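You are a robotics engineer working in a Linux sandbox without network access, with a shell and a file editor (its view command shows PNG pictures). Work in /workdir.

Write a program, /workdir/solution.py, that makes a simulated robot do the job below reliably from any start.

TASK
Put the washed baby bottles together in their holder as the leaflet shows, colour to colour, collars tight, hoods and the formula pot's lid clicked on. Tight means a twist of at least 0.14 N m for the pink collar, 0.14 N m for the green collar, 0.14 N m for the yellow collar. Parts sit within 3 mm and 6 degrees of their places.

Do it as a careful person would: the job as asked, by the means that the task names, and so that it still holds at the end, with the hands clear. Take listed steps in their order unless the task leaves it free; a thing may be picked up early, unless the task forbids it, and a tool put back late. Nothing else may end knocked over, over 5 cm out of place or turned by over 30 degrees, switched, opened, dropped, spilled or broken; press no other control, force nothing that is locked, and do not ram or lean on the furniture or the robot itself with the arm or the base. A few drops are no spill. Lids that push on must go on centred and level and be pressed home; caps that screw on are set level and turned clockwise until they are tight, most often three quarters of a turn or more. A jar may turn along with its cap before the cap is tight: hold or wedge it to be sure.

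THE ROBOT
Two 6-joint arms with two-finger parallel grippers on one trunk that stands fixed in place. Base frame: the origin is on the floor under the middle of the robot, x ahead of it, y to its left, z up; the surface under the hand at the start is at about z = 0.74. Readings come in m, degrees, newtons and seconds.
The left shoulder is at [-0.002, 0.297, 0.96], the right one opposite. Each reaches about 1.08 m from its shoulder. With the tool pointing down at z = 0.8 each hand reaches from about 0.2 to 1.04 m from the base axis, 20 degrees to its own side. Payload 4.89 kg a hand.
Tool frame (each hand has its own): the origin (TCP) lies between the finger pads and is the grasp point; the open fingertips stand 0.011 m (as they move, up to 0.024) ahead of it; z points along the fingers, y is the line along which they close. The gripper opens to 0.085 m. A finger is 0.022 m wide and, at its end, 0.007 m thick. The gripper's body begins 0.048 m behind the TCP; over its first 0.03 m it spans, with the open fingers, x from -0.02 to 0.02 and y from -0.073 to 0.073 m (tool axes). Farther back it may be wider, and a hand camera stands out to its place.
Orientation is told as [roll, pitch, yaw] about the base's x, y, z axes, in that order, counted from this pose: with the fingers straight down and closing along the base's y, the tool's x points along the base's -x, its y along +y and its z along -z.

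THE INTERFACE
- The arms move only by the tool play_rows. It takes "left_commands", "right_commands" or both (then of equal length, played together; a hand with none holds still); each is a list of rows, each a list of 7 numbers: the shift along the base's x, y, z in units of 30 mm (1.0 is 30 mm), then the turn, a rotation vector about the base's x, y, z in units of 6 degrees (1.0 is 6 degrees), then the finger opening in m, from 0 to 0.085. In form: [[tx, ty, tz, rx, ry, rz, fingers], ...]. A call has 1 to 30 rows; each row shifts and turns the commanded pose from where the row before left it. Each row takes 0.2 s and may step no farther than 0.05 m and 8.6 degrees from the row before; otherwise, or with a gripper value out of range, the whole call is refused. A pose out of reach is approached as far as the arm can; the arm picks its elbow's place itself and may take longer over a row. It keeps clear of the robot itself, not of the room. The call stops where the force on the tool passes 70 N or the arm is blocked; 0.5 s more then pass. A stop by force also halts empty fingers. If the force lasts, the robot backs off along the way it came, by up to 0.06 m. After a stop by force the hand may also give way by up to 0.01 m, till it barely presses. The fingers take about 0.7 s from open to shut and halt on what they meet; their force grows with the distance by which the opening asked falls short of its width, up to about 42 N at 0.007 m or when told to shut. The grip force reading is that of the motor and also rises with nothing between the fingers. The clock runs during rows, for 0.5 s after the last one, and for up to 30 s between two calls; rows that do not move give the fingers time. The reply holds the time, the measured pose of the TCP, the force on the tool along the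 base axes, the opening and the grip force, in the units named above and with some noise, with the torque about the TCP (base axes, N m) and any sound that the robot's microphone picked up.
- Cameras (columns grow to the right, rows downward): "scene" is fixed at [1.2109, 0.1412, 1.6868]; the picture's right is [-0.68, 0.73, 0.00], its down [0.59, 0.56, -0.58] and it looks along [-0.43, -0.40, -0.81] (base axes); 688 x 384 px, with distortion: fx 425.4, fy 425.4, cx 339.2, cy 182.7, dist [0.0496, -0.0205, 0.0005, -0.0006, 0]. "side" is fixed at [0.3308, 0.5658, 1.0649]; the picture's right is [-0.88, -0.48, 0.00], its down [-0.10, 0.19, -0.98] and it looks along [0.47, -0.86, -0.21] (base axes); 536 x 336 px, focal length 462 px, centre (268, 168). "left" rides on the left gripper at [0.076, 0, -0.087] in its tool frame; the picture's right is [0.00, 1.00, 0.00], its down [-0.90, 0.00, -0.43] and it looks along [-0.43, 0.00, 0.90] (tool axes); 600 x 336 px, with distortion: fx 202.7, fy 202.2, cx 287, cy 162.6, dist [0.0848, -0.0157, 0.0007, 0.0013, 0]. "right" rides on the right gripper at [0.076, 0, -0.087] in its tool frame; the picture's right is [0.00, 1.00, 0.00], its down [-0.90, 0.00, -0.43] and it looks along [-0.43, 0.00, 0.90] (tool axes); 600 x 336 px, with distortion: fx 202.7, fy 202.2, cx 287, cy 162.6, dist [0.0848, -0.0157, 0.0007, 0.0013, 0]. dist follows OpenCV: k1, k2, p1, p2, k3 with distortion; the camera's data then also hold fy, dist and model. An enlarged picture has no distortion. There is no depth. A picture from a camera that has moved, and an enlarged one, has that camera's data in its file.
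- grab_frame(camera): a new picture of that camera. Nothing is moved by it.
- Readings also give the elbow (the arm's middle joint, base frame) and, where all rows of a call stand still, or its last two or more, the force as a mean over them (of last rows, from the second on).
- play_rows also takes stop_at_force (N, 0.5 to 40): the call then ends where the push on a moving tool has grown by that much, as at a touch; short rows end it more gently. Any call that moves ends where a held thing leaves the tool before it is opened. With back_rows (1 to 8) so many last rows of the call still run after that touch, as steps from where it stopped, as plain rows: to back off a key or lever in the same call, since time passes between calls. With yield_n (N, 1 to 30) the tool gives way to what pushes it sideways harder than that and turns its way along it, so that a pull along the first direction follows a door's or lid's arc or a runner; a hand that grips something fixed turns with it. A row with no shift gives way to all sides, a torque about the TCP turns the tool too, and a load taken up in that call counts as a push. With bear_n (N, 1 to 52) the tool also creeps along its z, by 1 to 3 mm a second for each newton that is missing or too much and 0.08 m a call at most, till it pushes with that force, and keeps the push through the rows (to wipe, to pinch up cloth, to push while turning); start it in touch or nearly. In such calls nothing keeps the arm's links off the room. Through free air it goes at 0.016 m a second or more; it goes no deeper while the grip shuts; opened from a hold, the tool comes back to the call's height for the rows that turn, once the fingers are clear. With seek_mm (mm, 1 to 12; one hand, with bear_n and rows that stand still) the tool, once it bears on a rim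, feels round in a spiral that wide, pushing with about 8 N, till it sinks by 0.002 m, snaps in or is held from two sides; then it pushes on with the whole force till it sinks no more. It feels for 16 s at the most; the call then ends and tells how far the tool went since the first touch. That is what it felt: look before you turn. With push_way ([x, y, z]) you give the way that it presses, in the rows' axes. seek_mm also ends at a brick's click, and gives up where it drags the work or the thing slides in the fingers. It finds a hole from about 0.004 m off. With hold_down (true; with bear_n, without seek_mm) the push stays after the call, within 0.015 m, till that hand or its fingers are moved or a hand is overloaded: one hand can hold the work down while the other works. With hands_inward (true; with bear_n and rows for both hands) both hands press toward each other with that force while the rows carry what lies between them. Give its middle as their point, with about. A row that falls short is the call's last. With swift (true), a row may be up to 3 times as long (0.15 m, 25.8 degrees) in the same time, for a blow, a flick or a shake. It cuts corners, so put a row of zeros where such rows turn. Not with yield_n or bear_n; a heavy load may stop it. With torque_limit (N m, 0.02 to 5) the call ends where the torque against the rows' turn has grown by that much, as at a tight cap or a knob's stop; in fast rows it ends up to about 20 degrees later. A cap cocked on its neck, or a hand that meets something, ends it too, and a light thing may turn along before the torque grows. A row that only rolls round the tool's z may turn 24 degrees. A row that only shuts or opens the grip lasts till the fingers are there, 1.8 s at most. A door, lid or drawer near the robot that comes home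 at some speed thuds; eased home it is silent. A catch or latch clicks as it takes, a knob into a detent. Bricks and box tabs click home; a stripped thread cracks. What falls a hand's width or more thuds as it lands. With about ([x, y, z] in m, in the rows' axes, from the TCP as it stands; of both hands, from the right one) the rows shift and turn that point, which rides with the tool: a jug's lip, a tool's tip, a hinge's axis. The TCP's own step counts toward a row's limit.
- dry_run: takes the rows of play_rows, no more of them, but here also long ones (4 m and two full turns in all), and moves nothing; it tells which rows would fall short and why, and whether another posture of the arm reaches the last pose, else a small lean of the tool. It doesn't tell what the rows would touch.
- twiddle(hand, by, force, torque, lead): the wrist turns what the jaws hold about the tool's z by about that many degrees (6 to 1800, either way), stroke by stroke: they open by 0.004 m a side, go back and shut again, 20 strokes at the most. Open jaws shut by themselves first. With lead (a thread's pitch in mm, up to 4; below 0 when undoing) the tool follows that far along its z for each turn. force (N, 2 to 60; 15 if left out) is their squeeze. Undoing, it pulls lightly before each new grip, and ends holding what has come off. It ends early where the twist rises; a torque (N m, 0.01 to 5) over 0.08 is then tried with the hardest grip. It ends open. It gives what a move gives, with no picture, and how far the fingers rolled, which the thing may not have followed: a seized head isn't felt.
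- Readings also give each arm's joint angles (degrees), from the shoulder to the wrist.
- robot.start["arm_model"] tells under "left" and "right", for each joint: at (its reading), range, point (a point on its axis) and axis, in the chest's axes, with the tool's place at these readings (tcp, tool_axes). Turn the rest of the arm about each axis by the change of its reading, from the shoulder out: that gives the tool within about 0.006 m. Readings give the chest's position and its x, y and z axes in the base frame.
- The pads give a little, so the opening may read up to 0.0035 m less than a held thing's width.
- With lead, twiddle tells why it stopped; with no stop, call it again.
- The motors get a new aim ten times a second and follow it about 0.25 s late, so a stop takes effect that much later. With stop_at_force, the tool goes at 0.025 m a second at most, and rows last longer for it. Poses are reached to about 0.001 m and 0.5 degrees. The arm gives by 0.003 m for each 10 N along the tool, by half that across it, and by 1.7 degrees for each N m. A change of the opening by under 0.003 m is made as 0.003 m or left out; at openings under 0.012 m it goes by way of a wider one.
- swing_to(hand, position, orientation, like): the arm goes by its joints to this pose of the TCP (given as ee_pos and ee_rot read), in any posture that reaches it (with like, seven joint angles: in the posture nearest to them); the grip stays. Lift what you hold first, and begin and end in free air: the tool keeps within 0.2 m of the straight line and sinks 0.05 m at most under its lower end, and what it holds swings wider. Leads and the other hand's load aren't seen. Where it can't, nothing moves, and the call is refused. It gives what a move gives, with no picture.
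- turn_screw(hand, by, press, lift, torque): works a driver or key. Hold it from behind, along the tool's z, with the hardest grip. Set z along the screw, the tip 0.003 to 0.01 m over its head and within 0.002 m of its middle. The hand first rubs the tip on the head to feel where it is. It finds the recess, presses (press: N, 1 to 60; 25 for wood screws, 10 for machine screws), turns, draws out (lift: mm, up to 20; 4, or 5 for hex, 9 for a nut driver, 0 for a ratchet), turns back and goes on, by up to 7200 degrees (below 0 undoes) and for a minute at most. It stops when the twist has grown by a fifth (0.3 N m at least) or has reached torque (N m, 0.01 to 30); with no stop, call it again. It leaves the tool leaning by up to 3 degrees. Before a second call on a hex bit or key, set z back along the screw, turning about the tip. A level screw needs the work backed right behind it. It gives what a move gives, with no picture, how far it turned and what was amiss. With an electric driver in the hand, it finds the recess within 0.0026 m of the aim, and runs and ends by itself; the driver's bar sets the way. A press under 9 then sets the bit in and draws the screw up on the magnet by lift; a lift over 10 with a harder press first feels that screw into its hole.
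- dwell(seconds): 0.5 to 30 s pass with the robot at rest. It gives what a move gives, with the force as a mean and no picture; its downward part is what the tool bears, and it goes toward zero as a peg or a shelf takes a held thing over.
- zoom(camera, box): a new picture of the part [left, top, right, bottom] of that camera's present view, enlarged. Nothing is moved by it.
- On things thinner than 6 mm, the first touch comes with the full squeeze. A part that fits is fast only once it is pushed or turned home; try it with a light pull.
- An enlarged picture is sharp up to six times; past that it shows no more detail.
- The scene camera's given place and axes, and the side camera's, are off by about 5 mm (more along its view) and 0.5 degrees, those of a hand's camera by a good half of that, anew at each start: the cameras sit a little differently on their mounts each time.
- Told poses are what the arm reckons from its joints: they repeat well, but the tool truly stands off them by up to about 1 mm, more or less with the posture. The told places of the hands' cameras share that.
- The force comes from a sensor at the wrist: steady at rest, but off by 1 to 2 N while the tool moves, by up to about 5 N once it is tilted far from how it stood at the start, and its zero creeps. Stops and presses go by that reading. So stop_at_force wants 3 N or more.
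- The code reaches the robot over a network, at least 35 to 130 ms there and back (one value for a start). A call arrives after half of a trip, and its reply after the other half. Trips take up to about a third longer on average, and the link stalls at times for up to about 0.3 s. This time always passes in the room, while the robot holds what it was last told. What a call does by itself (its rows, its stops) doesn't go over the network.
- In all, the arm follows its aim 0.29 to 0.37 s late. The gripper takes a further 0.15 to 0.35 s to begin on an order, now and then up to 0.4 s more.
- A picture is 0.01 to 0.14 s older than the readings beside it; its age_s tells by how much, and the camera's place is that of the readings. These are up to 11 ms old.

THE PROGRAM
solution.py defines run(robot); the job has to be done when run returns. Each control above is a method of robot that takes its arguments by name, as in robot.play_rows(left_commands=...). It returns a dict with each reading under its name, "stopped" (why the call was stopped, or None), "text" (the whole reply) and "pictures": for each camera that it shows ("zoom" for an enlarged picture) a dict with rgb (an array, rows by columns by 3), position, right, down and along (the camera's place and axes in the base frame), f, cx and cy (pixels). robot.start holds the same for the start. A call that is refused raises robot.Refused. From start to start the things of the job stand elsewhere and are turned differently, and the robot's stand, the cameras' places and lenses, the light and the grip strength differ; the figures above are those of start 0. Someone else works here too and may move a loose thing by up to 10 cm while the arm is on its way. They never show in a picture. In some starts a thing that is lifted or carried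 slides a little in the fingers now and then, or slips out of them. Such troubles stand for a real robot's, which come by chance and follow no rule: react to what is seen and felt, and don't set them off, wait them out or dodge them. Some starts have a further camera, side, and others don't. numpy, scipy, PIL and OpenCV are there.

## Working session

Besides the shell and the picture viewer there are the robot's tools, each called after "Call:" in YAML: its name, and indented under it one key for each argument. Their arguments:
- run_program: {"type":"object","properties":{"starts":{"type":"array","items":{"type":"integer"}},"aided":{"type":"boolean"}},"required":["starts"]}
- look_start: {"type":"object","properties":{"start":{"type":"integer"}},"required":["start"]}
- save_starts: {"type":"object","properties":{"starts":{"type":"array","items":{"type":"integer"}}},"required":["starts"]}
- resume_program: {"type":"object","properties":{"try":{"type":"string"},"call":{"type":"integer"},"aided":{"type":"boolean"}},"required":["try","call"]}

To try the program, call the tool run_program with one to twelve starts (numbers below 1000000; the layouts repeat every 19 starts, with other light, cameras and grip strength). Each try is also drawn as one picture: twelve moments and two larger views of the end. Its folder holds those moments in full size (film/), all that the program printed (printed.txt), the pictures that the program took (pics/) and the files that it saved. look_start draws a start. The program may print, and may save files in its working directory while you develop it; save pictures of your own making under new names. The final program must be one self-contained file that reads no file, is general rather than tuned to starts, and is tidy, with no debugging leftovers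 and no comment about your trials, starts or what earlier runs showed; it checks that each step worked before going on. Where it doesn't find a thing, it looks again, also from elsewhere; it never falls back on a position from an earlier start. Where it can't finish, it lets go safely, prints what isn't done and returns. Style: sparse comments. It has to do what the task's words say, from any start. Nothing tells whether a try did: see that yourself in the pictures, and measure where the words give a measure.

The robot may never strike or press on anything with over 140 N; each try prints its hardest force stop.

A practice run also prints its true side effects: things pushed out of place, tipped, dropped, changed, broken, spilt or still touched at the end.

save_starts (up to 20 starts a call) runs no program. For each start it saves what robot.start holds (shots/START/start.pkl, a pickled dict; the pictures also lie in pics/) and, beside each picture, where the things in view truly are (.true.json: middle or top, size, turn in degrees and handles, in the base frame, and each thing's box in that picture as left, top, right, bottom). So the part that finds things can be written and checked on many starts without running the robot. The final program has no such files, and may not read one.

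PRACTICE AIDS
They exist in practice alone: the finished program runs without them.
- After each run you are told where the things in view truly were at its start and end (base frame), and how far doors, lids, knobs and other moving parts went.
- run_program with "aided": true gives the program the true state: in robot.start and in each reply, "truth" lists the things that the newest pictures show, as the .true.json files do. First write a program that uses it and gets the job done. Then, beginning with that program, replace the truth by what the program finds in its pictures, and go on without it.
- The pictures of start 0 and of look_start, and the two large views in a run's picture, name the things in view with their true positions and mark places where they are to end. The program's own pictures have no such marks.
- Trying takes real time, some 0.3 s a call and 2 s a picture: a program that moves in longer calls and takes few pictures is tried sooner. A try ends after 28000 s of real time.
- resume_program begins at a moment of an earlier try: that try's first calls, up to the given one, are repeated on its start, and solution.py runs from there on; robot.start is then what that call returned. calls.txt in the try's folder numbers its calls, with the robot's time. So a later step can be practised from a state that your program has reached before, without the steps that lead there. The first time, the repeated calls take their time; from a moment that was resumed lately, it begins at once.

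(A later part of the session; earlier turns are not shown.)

```bash
cd /workdir; cat src/c.py
```

```text
# ---------------------------------------------------------------- what is where

def resting_tilts(kind, fallen):
    if kind == 'tube':
        return [LYING[kind], 95, 0] + [180] * fallen
    return [0] + [LYING.get(kind, 90)] * fallen


class World:
    def __init__(self, holder):
        self.holder = self.room = holder
        self.rack = None
        self.loose, self.fitted = [], {}
        self.furnish([LEAFLET_FEET[0]] * len(LEAFLETS))

    def furnish(self, leaflet_feet):
        self.furniture = [box(self.room, *sizes) for sizes in WALLS + CLUTTER] + [
            box(self.room @ pose([x, 0, 0], rot(1, LEAFLET_LEAN)), 0, 0.14, y0, y1, LEAFLET_LENGTH)
            for x, (y0, y1) in zip(leaflet_feet, LEAFLETS)]

    def seat(self, kind, well):
        foot = apply(self.holder, np.array([[0, WELLS[well], SEATS[kind]]]))[0]
        under = self.fitted.get((CARRIERS.get(kind), well))
        if under:
            foot[:2] = under.foot[:2]
        return Part(kind, OWN_COLOURS.get(kind, well), foot)

    def move_holder(self, holder):
        move = holder @ np.linalg.inv(self.holder)
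        self.holder, self.fitted = holder, {step: part.carried(move) for step, part in self.fitted.items()}

    def stack(self, well):
        return [part for (_, where), part in self.fitted.items() if where == well]

    def fixtures(self):
        return self.furniture + self.blocks()

    def blocks(self):
        return [(T, size * [0.5, 0.5, 1]) for T, size in ((self.rack, RACK), (self.holder, HOLDER)) if T is not None]

    def solids(self, but=()):
        parts = [part for part in self.loose + list(self.fitted.values()) if part not in but]
        return self.fixtures() + [solid for part in parts for solid in part.solids()]

    def on_table(self, points, margin=0.0):
        local = ((points - self.room[:3, 3]) @ self.room[:3, :3])[..., :2]
        return ((local > TABLE_EDGES[0] + margin) & (local < TABLE_EDGES[1] - margin)).all(-1)

    def possible(self, part):
        if part.kind == 'tube':
            propped = gap(part.at(np.linspace(0, 0.06, 7)[:, None]), self.solids()).min() < 0.015
            return self.on_table(part.middle) and gap(part.at(0.08), self.fixtures()) > 0 and (propped or part.tilt < 1.5)
        return self.on_table(part.middle) and gap(np.append(part.middle[:2], TABLE + 0.01), self.fixtures()) > 0.005

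    def in_sight(self, eye, point):
        line = point + np.linspace(0.03, 0.7, 40)[:, None] * (eye[..., None, :] - point)
        return gap(line, self.fixtures()).min(-1) > 0

    def support(self, views, part, least_share=0.55):
        """How well the part shows in the views that can see its place (None if none can), and those views."""
        scores, weights, seeing = [], [], []
        for view in views:
            score, share, _ = match(view, part)
            if share > least_share and self.in_sight(view.eye, part.at(0.8 * part.length)):
                scores.append(score)
                weights.append(share ** 3 / view.pixel(part.middle))
                seeing.append(view)
        return np.average(scores, weights=weights) if scores else None, seeing

    def guesses(self, view, wanted, fallen):
        for kind, colour in wanted:
            _, _, stats, centres = cv2.connectedComponentsWithStats(view.masks[colour] * view.unexplained)
            for (_, _, width, height, area), centre in zip(stats[1:], centres[1:]):
                if area < 30 or area * view.pixel(view.onto(centre, TABLE)) ** 2 < 0.0003:
                    continue
                tried = []
                for tilt in resting_tilts(kind, fallen):
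                    spot = view.onto(centre, resting(kind, colour, np.zeros(3), tilt).middle[2])
                    if not self.on_table(spot, -0.03) or gap(spot, self.fixtures()) < -0.025:
                        continue
                    for heading in np.radians(np.arange(0, 360, 15) if tilt % 180 else [0]):
                        part = resting(kind, colour, spot, tilt, heading)
                        if kind == 'tube':
                            part = part.copy(view.onto(centre, part.at(0.068)[2]) - part.at(0.068))
                        score, share, part = match(view, part, int(max(width, height, 0.05 / view.pixel(spot)) / 3))
                        tried.append((score * share ** 0.5, part))
                tried.sort(key=lambda t: -t[0])
                for score, part in tried[:3]:
                    if score > max(0.3, tried[0][0] - 0.08):
                        part = match(view, part, 5)[2]
                        if self.possible(part) and self.in_sight(view.eye, part.at(0.8 * part.length)):
                            yield fit_resting([view], part)[0] if abs(part.axis[2]) < 0.9 else part

    def observe(self, views):
        """Brings the list of loose parts up to date with these views, and returns the parts that they show."""
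        for view in views:
            view.segment()
            for block in self.blocks():
                view.hide(*block)
            view.hide(*box(self.room, *TAP_BOARD), ('pink', 'green', 'blue', 'purple'))
            view.explain([*self.fitted.values(), *rings(self.holder)])
        needed = Counter((kind, OWN_COLOURS.get(kind, well)) for kind, well in STEPS if (kind, well) not in self.fitted)
        found = []

        def missing(others=()):
            return sorted(needed - Counter((part.kind, part.colour) for part in found + list(others)))

        def accept(guesses, enough):
            rated = []
            for guess in guesses:
                score, seeing = self.support(views, guess)
                if seeing and score > enough:
                    part, share = fit_resting(seeing, guess)
                    part.certainty = score
                    rated.append((score + share - 0.3 * (part.kind != 'tube' and part.tilt > 1), guess, part))
            for _, guess, part in sorted(rated, key=lambda r: -r[0]):
                if touching(guess, found) or (self.support(views, guess)[0] or 0) < enough:
                    continue
                if (part.kind, part.colour) in missing(p for p in unseen() if norm(p.middle - part.middle) > 0.13):
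                    found.append(part)
                    for view in views:
                        view.explain([part])

        def unseen(least=0.35):
            left = [(part, self.support(views, part)[0]) for part in self.loose if not touching(part, found)]
            return [part for part, score in left if (part.kind, part.colour) in missing() and (score is None or score > least)]

        accept(self.loose, 0.75)
        for view in views:
            accept(list(self.guesses(view, missing(), False)), 0.75)
        accept(self.loose + [g for view in views for g in self.guesses(view, missing(unseen(1)), True)], 0.5)
        for part in unseen():
            score, seeing = self.support(views, part, 0.25)
            part, share = fit_resting(seeing, part) if seeing else (part, 0)
            if share > 0.65 and (part.kind, part.colour) in missing():
                found.append(part)
                part.certainty = score
        self.loose = found + unseen()
        return found


def touching(part, others):
    points = part.at(np.linspace(0.2, 0.8, 4)[:, None] * part.length)
    return gap(points, [solid for other in others for solid in other.solids()]).min() < 0.006


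# ---------------------------------------------------------------- planning

SPINS = np.radians(np.arange(0, 360, 10))
SLANTS = np.radians(np.arange(-180, 180, 5))
PAD_SPHERES, FINGER_SPHERES = 8, 16
# How far over its seat a part meets the work on its way down.
ENTRIES = {'bottle': 0.027, 'tube': 0.08, 'teat': 0.038, 'collar': 0.052, 'hood': 0.041, 'pot': 0.027, 'lid': 0.038}
LEAN = np.radians(10)
# The clearance wanted round the hand's somewhat roomy model, and the least that will do.
MARGINS = (0.003, -0.002)
PARKED = {'right': pose([0.38, -0.34, 1.13], tool_axes(0)), 'left': pose([0.36, 0.64, 1.13], tool_axes(0.5))}

# A way to hold a part, with the slants that it allows; side is -1 where the part's foot points up, and skew is
# the angle by which the closing fingers have to swing the part round.
Bite = namedtuple('Bite', 'reach width opening slants side skew', defaults=(SLANTS, 1, 0.0))
Plan = namedtuple('Plan', 'hand part bite slant grasp goal place fits cost')
# Two more ways to get a vent tube out of a tight spot: by its stem, or by the faces of its flange.
STEM_BITES = [Bite(reach, 0.008, 0.021, SLANTS[np.abs(SLANTS) > 1.2]) for reach in (0.042, 0.028)]
PINCH = Bite(0.0815, 0.003, 0.018, np.array([0, np.pi]))
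PINCHES = [PINCH._replace(skew=skew) for skew in np.radians([0, 10, -10, 20, -20])]


def bites(part, any_way=False):
    reach, width = BITES[part.kind]
    ways = [Bite(reach, width, max(width, 2 * part.radius) + slack) for slack in (0.02, 0.009)]
    if part.axis[2] < -0.7:
        return [bite._replace(reach=part.length - reach, side=-1) for bite in ways]
    return [ways[0], *STEM_BITES, ways[1], *PINCHES] if any_way and part.kind == 'tube' else ways


def hold(bite, spin, slant):
    """The tool's pose in the frame of a part that it holds, slanted against the part's axis."""
    slant = np.asarray(slant, float)
    if bite.width == PINCH.width:
        R = rot(2, spin) @ rot(0, np.pi / 2 + bite.skew) @ rot(2, slant)
        return pose(bite.reach * UP - (0.0138 + fingertip(bite.width)) * R[..., 2], R)
    sin, cos = np.sin(slant), np.cos(slant)
    contact = np.stack([0.006 * bite.side * sin, 0 * sin, fingertip(bite.width) - 0.007 + 0 * sin], -1)
    lead = 0.007 * np.abs(cos) + (0.011 - 0.006 * np.abs(sin)) * np.abs(sin)
    R = tool_axes(spin, slant)
    return pose((bite.reach + bite.side * lead)[..., None] * UP - np.einsum('...ij,...j->...i', R, contact), R)


def end_on(part, slant):
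    """Whether the camera would have a vent tube's flange in front of its stem."""
    return (part.kind == 'tube') & (slant < -0.2) & (slant > -1.2)


def standoff(part):
    """How far to draw the open hand back until it is clear of the part."""
    return max(0.03, part.length - BITES[part.kind][0]) + 0.03


def lift(part):
    return 0.08 if part.kind == 'tube' and part.axis[2] > 0.9 else 0.03


def letting_go(bite):
    return bite._replace(opening=max(bite.opening - 0.008, bite.width + 0.009), skew=0.0)


def settled(part):
    """The part as it will rest once it is let go."""
    return resting(part.kind, part.colour, part.middle) if part.tilt < 1 else part


class Planner:
    def __init__(self, world, joints):
        self.world, self.joints = world, joints
        self.least, self.random = MARGINS[0], np.random.default_rng(0)

    def obstacles(self, hand, but=(), parked=True):
        other = 'left' if hand == 'right' else 'right'
        T, centres, _ = forward(other, inverse(other, PARKED[other]) if parked else self.joints(other))
        centres = [centres[k] for k in (1, 2, 4, 5, 9)] + [backed(T, d)[:3, 3] for d in (0.04, 0.12)]
        return self.world.solids(but) + [(pose(c), np.array([0.14, 0.13])) for c in centres] + \
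            [(pose([0, 0, 0]), np.array([0.2, 0.6, 0.81]))]

    def spheres(self, hand, q, opening, load=None):
        T, centres, radii = forward(hand, q)
        spheres = gripper_spheres(opening) if load is None else np.r_[gripper_spheres(opening), load]
        return np.concatenate([apply(T, spheres[:, :3]), centres], -2), np.r_[spheres[:, 3], radii]

    def room_for(self, hand, poses, opening, work=()):
        """The least clearance over the first axis of poses. Only the fingers may come close to the work."""
        q = inverse(hand, poses)
        room = np.full(poses.shape[1:-2], -1.0)
        reached = np.isfinite(q).all((0, -1))
        if reached.any():
            centres, radii = self.spheres(hand, q[:, reached], opening)
            free = gap(centres, self.obstacles(hand, work)) - radii
            free[..., PAD_SPHERES:] = np.minimum(free, centres[..., 2] - radii - TABLE)[..., PAD_SPHERES:]
            close = gap(centres, [solid for part in work for solid in part.solids()]) - radii
            free[..., FINGER_SPHERES:] = np.minimum(free, 2 * close + 0.006)[..., FINGER_SPHERES:]
            room[reached] = free.min((0, -1))
        return room, q[0]

    def ways(self, hand, part, bite, slants, rise, work):
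        """The cost, the wrist's roll and the pose for each slant and spin of the hand round a part."""
        T = part.frame @ hold(bite, SPINS, slants[:, None])
        tips = np.array([(x, y * (bite.opening / 2 + 0.007), fingertip(bite.width)) for x in (-0.011, 0.011) for y in (-1, 1)])
        sunk = np.maximum(TABLE + 0.0015 - apply(T, tips)[..., 2].min(-1), 0)
        T, steep = shifted(T, sunk[..., None] * UP), np.arccos(-T[..., 2, 2].clip(-1, 1))
        fair = (np.abs(T[..., 2, 1]) < 0.51) & (steep < np.radians(63)) & (sunk < 0.0025)
        room, q = np.full(fair.shape, -1.0), np.zeros(fair.shape + (6,))
        if fair.any():
            P = T[fair]
            path = [P, backed(P, standoff(part) / 2), backed(P, standoff(part)), shifted(P, UP * rise)]
            room[fair], q[fair] = self.room_for(hand, np.stack(path), bite.opening, work)
        crowding = np.where(room > self.least, 1.5 * np.maximum(0, 1 - room / 0.02) ** 2, np.inf)
        return crowding + 4 * steep ** 2 + 2 * steep + 6 * T[..., 2, 1] ** 2, np.nan_to_num(q[..., 5]), T

    def plan(self, hand, part, bite, goals, steepest=np.pi, stack=None):
        """The best way to take the part and put it at the first goal that allows one."""
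        slants = bite.slants[np.abs(bite.slants) <= steepest + 1e-6]
        before, roll, T = self.ways(hand, part, bite, slants, lift(part), [part])
        usable = np.isfinite(before).any(1)
        before, roll, T, slants = before[usable], roll[usable], T[usable], slants[usable]
        before += 0.03 * np.abs(roll - self.joints(hand)[5])
        before[end_on(part, slants)] += 3
        rise, work = 0.03 + (0 if stack is None else ENTRIES[part.kind]), [part] + (stack or [])
        for goal in goals if usable.any() else ():
            after, roll_after, P = self.ways(hand, goal, letting_go(bite), slants, rise, work)
            total = before[:, :, None] + after[:, None, :] + 0.03 * np.abs(roll[:, :, None] - roll_after[:, None, :])
            if stack and part.kind == 'collar':
                total = before[:, :, None] + after[:, None, :] + 0.06 * (roll_after[:, None, :] + np.pi)
            k, i, j = np.unravel_index(np.argmin(total), total.shape)
            if np.isfinite(total[k, i, j]):
                return Plan(hand, part, bite, slants[k], T[k, i], goal, P[k, j], stack is not None, total[k, i, j])
        return None

    def putting_down(self, plan, well):
        """The plan changed so that the part, which is in the hand, goes onto the table."""
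        for goal in chain(self.free_places(plan.part, well), [plan.part]):
            cost, roll, T = (a[0] for a in self.ways(plan.hand, goal, letting_go(plan.bite), np.array([plan.slant]), 0.03, []))
            cost += 0.03 * np.abs(roll - self.joints(plan.hand)[5])
            if np.isfinite(cost.min()):
                return plan._replace(goal=goal, place=T[np.argmin(cost)], fits=False)
        raise Trouble('there is no place to put the part down')

    def fitting(self, part, well):
        """How the right hand can bring the part straight to its seat."""
        steepest = np.radians(55 if part.kind == 'tube' else 15)
        goals, stack = [self.world.seat(part.kind, well)], self.world.stack(well)
        return first(self.plan('right', part, bite, goals, steepest, stack) for bite in bites(part))

    def open_spots(self, part):
        """Places on the table with room round them, handiest first."""
        x, y = np.meshgrid(np.arange(0.36, 0.92, 0.02), np.arange(-0.5, 0.2, 0.02))
        spots = np.c_[x.ravel(), y.ravel(), np.full(x.size, TABLE + 0.01)]
        spots = spots[self.world.on_table(spots, 0.07)]
        room = gap(spots, self.world.solids([part]))
        merit = np.where(room > 0.045, np.minimum(room, 0.09) - 0.08 * norm(spots[:, :2] - [0.58, -0.15]), -np.inf)
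        while np.isfinite(merit.max()):
            spot = spots[np.argmax(merit)]
            merit[norm(spots - spot) < 0.05] = -np.inf
            yield spot

    def handy(self, part, well):
        """Whether the right hand could fit the part from where it rests, or else set it upright."""
        if part.kind != 'tube' and part.tilt > 1:
            goals = [resting(part.kind, part.colour, part.middle, tilt, part.heading) for tilt in (0, RIGHTING[part.kind])]
            return self.plan('right', part, bites(part)[0], goals) is not None
        plan = self.fitting(part, well)
        return plan is not None and not end_on(part, plan.slant)

    def free_places(self, part, well):
        """Ways to set the part down that bring it a step nearer to being fitted."""
        kind, lying = part.kind, LYING.get(part.kind, 90)
        tilts = [lying] if kind == 'tube' or part.axis[2] < -0.7 else [0, RIGHTING[kind], lying] if part.tilt > 1 else [0]
        spots, solids = list(islice(self.open_spots(part), 10)), self.world.solids([part])
        for tilt, spot in product(tilts, spots):
            if tilt == lying or self.handy(resting(kind, part.colour, spot), well):
                for heading in np.radians((180, 135, 225, 90, 270, 45, 315, 0) if tilt else [0]):
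                    goal = resting(kind, part.colour, spot, tilt, heading)
                    clear = gap(apply(goal.frame, goal.spheres()[:, :3]), solids).min() > 0.025
                    if clear and (tilt != lying or self.handy(goal, well)):
                        yield goal

    def staging(self, part, well):
        """How either hand can set the part down where it is easier to take."""
        return first(self.plan(hand, part, bite, self.free_places(part, well)) for bite in bites(part, True) for hand in MIRROR)

    def graspable(self, part, loose, fitted):
        """Whether a hand could get at the part if these others were about."""
        world = copy(self.world)
        world.loose, world.fitted = loose, fitted
        ways = Planner(world, self.joints).ways
        return any(np.isfinite(ways(hand, part, bite, bite.slants, lift(part), [part])[0]).any()
                   for hand in MIRROR for bite in bites(part, True))

    def best(self, parts, well):
        """The best way to fit one of the parts, or else to move it or what hems it in to a handier place."""
        for self.least in MARGINS:
            plans = [plan for plan in (self.fitting(part, well) for part in parts) if plan]
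            plan = min(plans, key=lambda p: p.cost) if plans else first(self.staging(part, well) for part in parts)
            if plan:
                return plan
        for part in parts:
            near = [other for other in self.world.loose if other is not part and norm(other.middle - part.middle) < 0.16]
            if self.graspable(part, [], self.world.fitted) and not self.graspable(part, near, self.world.fitted):
                plan = first(self.staging(other, well) for other in sorted(near, key=lambda o: norm(o.middle - part.middle)))
                if plan:
                    return plan
        raise Trouble('there is no way to take the part')

    def leaned(self, T, collar, angle):
        """The pose T after its bottle has been leaned in the well, towards the shoulder."""
        axis = np.cross(UP, SHOULDER - collar.foot)
        return turned(T, turn(angle * axis / norm(axis)), np.append(collar.foot[:2], TABLE + 0.019))

    def stroke(self, collar, work):
        """A long clockwise stroke round a collar, at a small slant: its first pose and its length."""
        bite, angles, options = bites(collar)[1], np.radians(np.arange(0, 360, 5)), []
        for slant in np.radians([0, 5, -5, 10, -10, 15, -15]):
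            upright = pose(collar.foot) @ hold(bite, -angles, slant + 0 * angles)
            path = [shifted(upright, UP * 0.012), upright, backed(upright, 0.055), [self.leaned(T, collar, LEAN) for T in upright]]
            free = self.room_for('right', np.array(path), bite.opening + 0.002, work)[0] > 0.003
            runs = [np.argmin(np.r_[np.roll(free, -k), False]) - 1 for k in range(len(free))]
            if max(runs) * angles[1] > np.radians(35):
                options.append((min(max(runs) * angles[1], 1.8) - 3 * abs(slant), upright[np.argmax(runs)], max(runs) * angles[1]))
        if not options:
            raise Trouble('there is no room to turn the collar')
        return max(options, key=lambda option: option[0])[1:]

    def pressing(self, point, opening, work):
        """A pose in which the fingertips rest round the point."""
        slants, spins = (a.ravel() for a in np.meshgrid(np.radians(np.arange(-20, 21, 4)), SPINS))
        R = tool_axes(spins, slants)
        tips = np.c_[0.011 * np.sign(slants.round(3)), 0 * slants, 0 * slants + fingertip(opening)]
        T = pose(point - np.einsum('nij,nj->ni', R, tips), R)
        room, q = self.room_for('right', np.stack([T, shifted(T, UP * 0.05)]), opening, work)
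        cost = np.where(room > 0.003, 20 * np.abs(slants) + np.abs(q[:, 5] - self.joints('right')[5]) / 6, np.inf)
        if np.isinf(cost.min()):
            raise Trouble('there is no room to press the part')
        return T[np.argmin(cost)]

    def viewpoint(self, hand, point, distance, yaw):
        """A pose from which the hand's camera shows the point clear of the fingers and the fixtures."""
        turns, slants = np.meshgrid(np.radians(np.arange(-90, 91, 15)), np.radians(np.arange(-30, 51, 5)))
        R = tool_axes(yaw + turns.ravel(), slants.ravel())
        eyes = point - distance * R @ [-0.19, 0, 0.98]
        T = pose(eyes - R @ CAMERA, R)
        cost = np.where(self.room_for(hand, T[None], 0.085)[0] > 0.03, (np.abs(turns) + 2 * np.abs(slants + 0.04)).ravel(), np.inf)
        cost += 3 * ~self.world.in_sight(eyes, point + 0.005 * UP)
        return T[np.argmin(cost)] if np.isfinite(cost.min()) else None

    def route(self, hand, goal, opening, load=None):
        """Joint angles along a free way to the goal pose, high over the table between its ends."""
        start, end = self.joints(hand), inverse(hand, goal)
        if np.isnan(end).any():
            raise Trouble('a pose is out of reach')
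        solids, widening = self.obstacles(hand, parked=False), 0.2

        def measure(q):
            centres, radii = self.spheres(hand, q, opening, load)
            return (gap(centres, solids) - radii).min(-1), (centres[..., 2] - radii).min(-1) - TABLE, centres[:, 0]

        end_room, end_height, end_tips = measure(np.array([start, end]))

        def free(a, b):
            room, height, tips = measure(np.linspace(a, b, int(np.abs(b - a).max() / 0.03) + 2))
            away = tips[:, None] - end_tips
            wanted = np.minimum(0.025, (np.minimum(end_room, 0.7 * end_room) - 0.001 + widening * norm(away)).min(1))
            high = np.minimum(0.125, (end_height - 0.012 + norm(away[..., :2])).min(1))
            return (room > wanted).all() and (height > high).all()

        def stations(q, scatter):
            T = forward(hand, q)[0]
            inward = (SHOULDER * MIRROR[hand] + 0.15 * MIRROR[hand] * [0, 1, 0] - T[:3, 3]) * [1, 1, 0]
            poses = [shifted(T, UP * up + inward / norm(inward) * back)
                     for up in (0.05, 0.11, 0.18) for back in (0, 0.06, 0.16)] + [backed(T, 0.07), backed(T, 0.15)]
            options = [*inverse(hand, np.array(poses)), *np.clip(q + self.random.normal(0, 0.25, (scatter, 6)), *JOINT_RANGE)]
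            return [q, *islice((p for p in options if np.isfinite(p).all() and free(q, p)), 14)]

        if free(start, end):
            return [start, end]
        homes = [np.append(inverse(hand, pose([x, y * MIRROR[hand][1], 1.08], tool_axes(0)))[:5], roll)
                 for x, y in ((0.5, -0.25), (0.65, -0.2)) for roll in (start[5], end[5])]
        for scatter, widening in ((0, 0.2), (300, 0.08), (600, 0.0)):
            early, late, known = stations(start, scatter), stations(end, scatter), {}
            for middles in ([[]], [[h] for h in homes] + [homes[:2], homes[2:]]):
                paths = [[start, a, *m, b, end] for a in early for b in late for m in middles]
                paths.sort(key=lambda p: np.abs(np.diff(p, axis=0) * [1, 1, 0.7, 0.3, 0.3, 0.1]).sum())
                for path in paths[:400]:
                    legs = [(a, b, a.tobytes() + b.tobytes()) for a, b in zip(path[1:-2], path[2:-1])]
                    if all(known[key] if key in known else known.setdefault(key, free(a, b)) for a, b, key in legs):
                        return path
        raise Trouble('there is no free way for the arm')


def first(options):
    return next((option for option in options if option is not None), None)
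```

```bash
cd /workdir; sed -n 1,330p src/d.py
```

```text
# ---------------------------------------------------------------- moving

class Arm:
    def __init__(self, robot, readings, hand):
        self.robot, self.readings, self.hand = robot, readings, hand
        self.opening, self.mount, self.calibrated, self.white = 0.085, np.eye(4), False, None
        self.held, self.heard, self.idle_force = None, '', np.zeros(3)

    def read(self, name):
        return np.array(self.readings[f'{self.hand}_{name}'], float)

    @property
    def pose(self):
        R = Rotation.from_euler('xyz', self.read('ee_rot'), degrees=True).as_matrix()
        return pose(self.read('ee_pos'), R @ tool_axes(0))

    @property
    def joints(self):
        return np.radians(np.delete(self.read('joint angles'), 2))

    def load(self):
        """Spheres round the held part, in the tool frame."""
        if self.held is None:
            return None
        spheres = self.held.spheres()
        return np.c_[apply(self.held.frame, spheres[:, :3]), spheres[:, 3]]

    def play(self, poses=(), opening=None, rest=1, step=0.045, **options):
        """Goes through the poses and rests for some rows. Returns why it stopped early, or None."""
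        self.opening = self.opening if opening is None else float(opening)
        rows, last = [], self.pose
        for T in poses:
            shift, spin = between(last, T)
            n = int(max(norm(shift) / step, np.degrees(norm(spin)) / 8.3)) + 1
            rows += [np.r_[shift / n / 0.03, np.degrees(spin) / n / 6, self.opening].tolist()] * n
            last = T
        rows += [[0.0] * 6 + [self.opening]] * rest
        for first in range(0, len(rows), 30):
            try:
                reply = self.robot.play_rows(**{self.hand + '_commands': rows[first:first + 30]}, **options)
            except self.robot.Refused as refusal:
                raise Trouble(f'a move was refused: {refusal}')
            self.readings.update(reply)
            self.heard += ' '.join(line for line in reply['text'].splitlines() if line.startswith('heard'))
            if reply['stopped']:
                if self.held and 'left the tool' in reply['stopped']:
                    self.held = None
                    raise Trouble('the part slipped out of the fingers')
                return reply['stopped']
        return None

    def off(self, T):
        shift, spin = between(self.pose, T)
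        return max(norm(shift), 0.08 * norm(spin))

    def go(self, poses, opening=None, **options):
        """Like play, but the hand has to get there."""
        stopped = self.play(poses, opening, **options)
        if not stopped and 0.006 < self.off(poses[-1]) < 0.04:
            note('  short of aim', 1000 * (self.pose - poses[-1])[:3, 3])
            stopped = self.play(poses[-1:], step=0.01)
        if stopped or self.off(poses[-1]) > 0.012:
            raise Trouble(f'the {self.hand} arm did not get there: {stopped}')

    def follow(self, path, opening=None):
        poses = []
        for a, b in zip(path[:-1], path[1:]):
            if np.abs(b - a).max() > 1e-4:
                fine = forward(self.hand, np.linspace(a, b, 200))[0]
                shifts = norm(np.diff(fine[:, :3, 3], axis=0))
                spins = norm(rotvec(fine[1:, :3, :3] @ fine[:-1, :3, :3].transpose(0, 2, 1)))
                rows = np.cumsum(np.maximum(shifts / 0.04, np.degrees(spins) / 7.8))
                marks = np.linspace(0, rows[-1], int(rows[-1]) + 2)[1:]
                poses += list(fine[np.minimum(np.searchsorted(rows, marks) + 1, 199)]) + [fine[-1]]
        if poses:
            self.go(poses, opening)

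    def settle(self, T):
        for _ in range(3):
            if self.off(T) < 0.0004:
                break
            self.go([T])

    def grip(self, opening=0.0):
        if self.play(opening=opening):
            self.play()

    def lower(self, T, past=0.002):
        """Goes straight down to the pose T, or till it touches. Returns how far above T it stays."""
        self.idle_force = self.read('force')
        self.play([shifted(T, -UP * past)], step=0.003, stop_at_force=4)
        return self.above(T)

    def press(self, force, poses=(), rest=4, way=-UP, **options):
        self.play(poses, rest=rest, bear_n=force, push_way=way.tolist(), **options)

    def clicked(self):
        return 'snap' in self.heard or 'click' in self.heard

    def above(self, T):
        return self.pose[2, 3] - T[2, 3]

    def ease(self):
        """Takes the push off what is under the hand."""
        push = self.read('force')[2] - self.idle_force[2]
        if push > 3:
            self.play([shifted(self.pose, UP * 0.0003 * (push - 1))], rest=0)

    def look(self):
        reply = self.robot.grab_frame(camera=self.hand)
        view = View(reply['pictures'][self.hand], self.mount, self.white)
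        self.white = view.white
        spheres = gripper_spheres(float(np.clip(self.read('gripper_width'), 0, 0.085)))[:-6]
        view.cover(apply(self.pose, spheres[:, :3]), spheres[:, 3] + 0.001)
        return view


# ---------------------------------------------------------------- the job

# Places to look at for loose parts, counted from the holder's middle, each with the camera's heading.
SURVEY = [(-0.2, -0.15, 0), (-0.03, -0.27, -90), (0.12, -0.22, -15), (0.12, 0.22, 15), (-0.03, 0.28, 75), (-0.2, 0.17, 15)]
LOOKOUTS = [('left', PARKED['left']), ('right', PARKED['right']), ('right', pose([0.6, -0.15, 1.13], tool_axes(0)))]
# The thread's pitch, the turn that runs a collar down it, the small turns after that, and the twist sought.
PITCH, FREE_RUN, NUDGE, TIGHT = 0.003, np.radians(600), np.radians(6), 0.21
# The length at the foot of a fitted part that does not show.
SUNK = {'bottle': 0.035, 'pot': 0.03, 'tube': 0.08}
# How far over its seat a part may come to rest: when it has gone in, and when it is only caught on an edge.
LANDINGS = {'bottle': (0.012, 0.035), 'tube': (0.025, 0.025), 'collar': (0.0085, 0.023), 'hood': (0.0045, 0.014),
            'pot': (0.012, 0.035), 'lid': (0.0035, 0.012)}
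# Finger openings for a teat: to carry it, to leave it round enough to centre itself, and to let it drop.
TEAT_FIRM, TEAT_LIGHT, TEAT_FREE = 0.0195, 0.0228, 0.029
TEAT_SEARCH = 0.0022 * np.array([(0, 0, 0), (1, 0, 0), (-1, 0, 0), (0, 1, 0), (0, -1, 0), (1, 1, 0), (-1, -1, 0),
                                 (1, -1, 0), (-1, 1, 0)])
# How far, along and about the tool's axes, the parts that are not held rigidly may sit off in the fingers.
PLAY_IN_FINGERS = {'tube': [0.001, 0.0001, 0.001, 0.03, 0.03, 0.03], 'teat': [0.0002, 0.0012, 0.0006, 0.03, 0.002, 0.001]}
HOPS = (0.0015, 0.0015, 0.0013, 0.0011, 0.001, 0.0008, 0.0008, 0.0012)
SNAPPING = ('hood', 'lid')
ATTEMPTS = 9


class Job:
    def __init__(self, robot):
        self.robot, readings = robot, dict(robot.start)
        self.arms = {hand: Arm(robot, readings, hand) for hand in MIRROR}
        self.right, self.active = self.arms['right'], self.arms['left']
        self.world = self.planner = self.plan = self.lost_at = None
        self.done = set()

    def travel(self, arm, T, opening=None):
        if self.active is not arm:
            self.travel(self.active, PARKED[self.active.hand])
            self.active = arm
        widest = max(opening or 0, arm.read('gripper_width'))
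        arm.follow(self.planner.route(arm.hand, T, min(widest, 0.085), arm.load()), opening)

    def look_at(self, point, distance, yaw, hands=('right',)):
        for farther, hand in product((0, 0.05, 0.11), hands):
            T = self.planner.viewpoint(hand, point, distance + farther, np.radians(yaw))
            if T is not None:
                self.travel(self.arms[hand], T, 0.085)
                return self.arms[hand].look()
        raise Trouble('a place cannot be looked at')

    def spot(self):
        """Finds the holder roughly, if need be with the arms out of the way."""
        views, lookouts = [View(picture) for picture in self.robot.start['pictures'].values()], list(LOOKOUTS)
        while True:
            holder, score = spot_holder(views)
            note('spot', holder[:2, 3], score)
            if score > 0.55:
                return holder
            if not lookouts:
                raise Trouble('the holder is nowhere to be seen')
            hand, T = lookouts.pop(0)
            self.arms[hand].go([T])
            views += [self.arms[hand].look(), View(self.robot.grab_frame(camera='scene')['pictures']['scene'])]

    def calibrate(self, arm):
        """Learns from the holder's rings how the arm's camera sits on the hand, and returns the views taken."""
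        world, leading, arm.calibrated = self.world, arm is self.right, True
        for _ in range(3):
            views = []
            for y, distance, yaw in ((0, 0.33, 0), (0.03, 0.2, -80), (-0.03, 0.2, 80), (0, 0.22, 0)):
                views.append(self.look_at(apply(world.holder, np.array([[0, y, HOLDER[2]]]))[0], distance, yaw, [arm.hand]))
                if leading and len(views) == 1:
                    world.holder = spot_holder(views)[0]
            bare = [view.without(world.fitted.values()) for view in views]
            holder, mount, share = fit_holder(bare, world.holder, np.eye(4), find_holder=leading, find_mount=True)
            note('holder', arm.hand, holder[:2, 3], share, mount[:3, 3], rotvec(mount[:3, :3]))
            if share > (0.8 if leading else 0.5):
                world.holder, arm.mount = holder, mount
                for view in views:
                    view.remount(mount)
                return views
        raise Trouble('the holder cannot be measured')

    def prepare(self):
        world = self.world = World(self.spot())
        self.planner = Planner(world, lambda hand: self.arms[hand].joints)
        views = self.calibrate(self.right)
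        world.room = world.holder
        views += self.survey()
        world.furnish([spot_leaflet(views, world.room, *ends) for ends in LEAFLETS])
        world.rack = spot_rack(views)[0]
        world.observe(views)

    def survey(self, distance=0.38, turn_by=0):
        points = apply(self.world.room, np.array(SURVEY) * [1, 1, 0])
        return [self.look_at(point, distance, yaw + turn_by, MIRROR) for point, (_, _, yaw) in zip(points, SURVEY)]

    def find(self, kind, well):
        """The loose parts that would do. If none is known, it looks where one was lost, then all round."""
        searches = [lambda: [], lambda: [self.look_at(self.lost_at, 0.33, yaw, MIRROR) for yaw in (-40, 40)], self.survey,
                    lambda: self.survey(0.28, 60)]
        for search in searches if self.lost_at is not None else searches[:1] + searches[2:]:
            views = search()
            if views:
                self.world.observe(views)
            parts = [part for part in self.world.loose if (part.kind, part.colour) == (kind, OWN_COLOURS.get(kind, well))]
            if parts:
                return parts
        raise Trouble('the part is nowhere to be seen')

    def approach(self, plan, replan):
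        """Looks at the part from close by, and plans anew for where it is, till the hand stands ready over it."""
        for looks in range(4):
            arm, part, near = self.arms[plan.hand], plan.part, backed(plan.grasp, standoff(plan.part))
            eye = apply(near, CAMERA[None])[0]
            hidden = not all(self.world.in_sight(eye, part.at(share * part.length)) for share in (0.5, 0.8))
            if looks and arm.off(near) < 0.012:
                arm.go([near], plan.bite.opening)
                break
            if not arm.calibrated:
                self.calibrate(arm)
            if looks or not hidden:
                self.travel(arm, near, plan.bite.opening)
            if looks == 3 or looks and hidden:
                break
            self.lost_at = part.middle
            seen = self.world.observe([self.look_at(part.middle, 0.2, 0, [arm.hand]) if hidden else arm.look()])
            same = first(p for p in seen if (p.kind, p.colour) == (part.kind, part.colour) and norm(p.middle - part.middle) < 0.03)
            if not same:
                self.world.loose = [other for other in self.world.loose if other is not part]
                raise Trouble('the part is not where it was')
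            plan = replan(same)
            if plan is None or plan.part is not same:
                raise Trouble('the part is hemmed in')
        return plan

    def take(self, plan):
        arm, part, bite = self.arms[plan.hand], plan.part, plan.bite
        note('take', plan.hand, part.kind, part.colour, part.middle, part.certainty, versus(arm, part), 'open', bite.opening, 'slant', np.degrees(plan.slant), plan.fits, bite.skew or '')
        arm.play([plan.grasp], step=0.005, stop_at_force=5)
        if arm.off(plan.grasp) > 0.004:
            raise Trouble('the fingers met something')
        arm.settle(plan.grasp)
        arm.grip(TEAT_FIRM if part.kind == 'teat' else 0.0)
        grasp = self.mend_pinch(arm, plan.grasp) if bite.width == PINCH.width else plan.grasp
        note('  width', arm.read('gripper_width'), arm.read('grasp_force'))
        width = TEAT_FIRM + 0.002 if part.kind == 'teat' else max(bite.width - 0.001, 0.0055)
        if abs(arm.read('gripper_width') - width) > 0.0045 or arm.read('grasp_force') < 2:
            raise Trouble('the fingers did not close on the part')
        self.world.loose.remove(part)
        swing = np.linalg.inv(hold(letting_go(bite), 0, plan.slant)) @ hold(bite, 0, plan.slant)
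        self.plan, arm.held = plan, part.carried(swing @ np.linalg.inv(grasp))
        arm.go([shifted(grasp, UP * lift(part))], step=0.01, rest=0)

    def mend_pinch(self, arm, T):
        """Too deep, a pinch is on the vent tube's cone; too shallow, it misses the flange. Returns where it holds."""
        for _ in range(3):
            excess = arm.read('gripper_width') - PINCH.width
            if abs(excess) < 0.0018:
                break
            note('  pinch', excess)
            arm.grip(PINCH.opening)
            T = backed(T, 0.0013 * np.sign(excess))
            arm.settle(T)
            arm.grip()
        return T

    def aim(self, arm, view, goal):
        """Sees how the part sits in the fingers, and gives the pose that brings it to the goal."""
        T, plan = arm.pose, self.plan
        prior = arm.held.carried(T)
        if view.filling(prior) < 0.25:
            arm.held = None
            raise Trouble('the part is not in the fingers')
        sigma = PLAY_IN_FINGERS.get(goal.kind, [0.0002, 0.00005, 0.0006, 0.001, 0.002, 0.001])
        fits = [fit([view], prior.copy(-UP * slide), sigma, T[:3, :3], plan.bite.reach, (0.004, 0.003, 0.002, 0.0012))
                for slide in (0, 0.003, 0.006, 0.009, 0.013, -0.004, -0.008)]
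        part, share = max(fits, key=lambda f: f[1] - 15 * norm(f[0].middle - prior.middle))
        note('  in hand', share, view.filling(prior), 1000 * (part.middle - prior.middle), 'prior', versus(arm, prior), 'fit', versus(arm, part))
        arm.held = part.carried(np.linalg.inv(T))
        part = arm.held.carried(plan.place)
        return shifted(turned(plan.place, turn(np.cross(part.axis, goal.axis)), part.foot), goal.foot - part.foot)

    def let_go(self, arm):
        arm.ease()
        T, self.lost_at, arm.held = arm.pose, arm.pose[:3, 3], None
        arm.play(opening=letting_go(self.plan.bite).opening)
        arm.go([backed(T, standoff(self.plan.part))], step=0.015)

    def set_down(self):
        plan, arm = self.plan, self.arms[self.plan.hand]
        self.travel(arm, shifted(plan.place, UP * 0.03))
        T = self.aim(arm, arm.look(), plan.goal)
        arm.go([shifted(T, UP * 0.015)])
        short = arm.lower(T, 0.003)
        note('  set down', plan.goal.middle, short)
        self.world.loose.append(settled(plan.goal))
        self.let_go(arm)

    def track(self, views, guess=None):
        """Follows the holder by its rings, as it may shift under the work."""
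        world, held = self.world, [self.right.held.carried(self.right.pose)] if self.right.held else []
        bare = [view.without([*world.fitted.values(), *held]) for view in views]
        holder, _, share = fit_holder(bare, world.holder if guess is None else guess, self.right.mount)
        note('  track', share, 1000 * (holder - world.holder)[:2, 3])
        if share > 0.5:
            world.move_holder(holder)
        return share > 0.5

    def confirm(self, views, part, least_share=0.3):
        """Tells whether a part on top of its stack is there, and notes just where."""
        shown = Part(part.kind, part.colour, part.foot, hidden=SUNK.get(part.kind, 0.0))
        seen, share = fit(views, shown, [0.0005, 0.0005, 0, 0, 0, 0], reaches=(0.003, 0.002, 0.0012))
        if share > 0.2 or least_share < 0.35: note('  confirm', part.kind, share, 1000 * (seen.foot - part.foot)[:2], versus(None, seen))
        if share > least_share and norm(seen.foot - part.foot) < 0.004:
```

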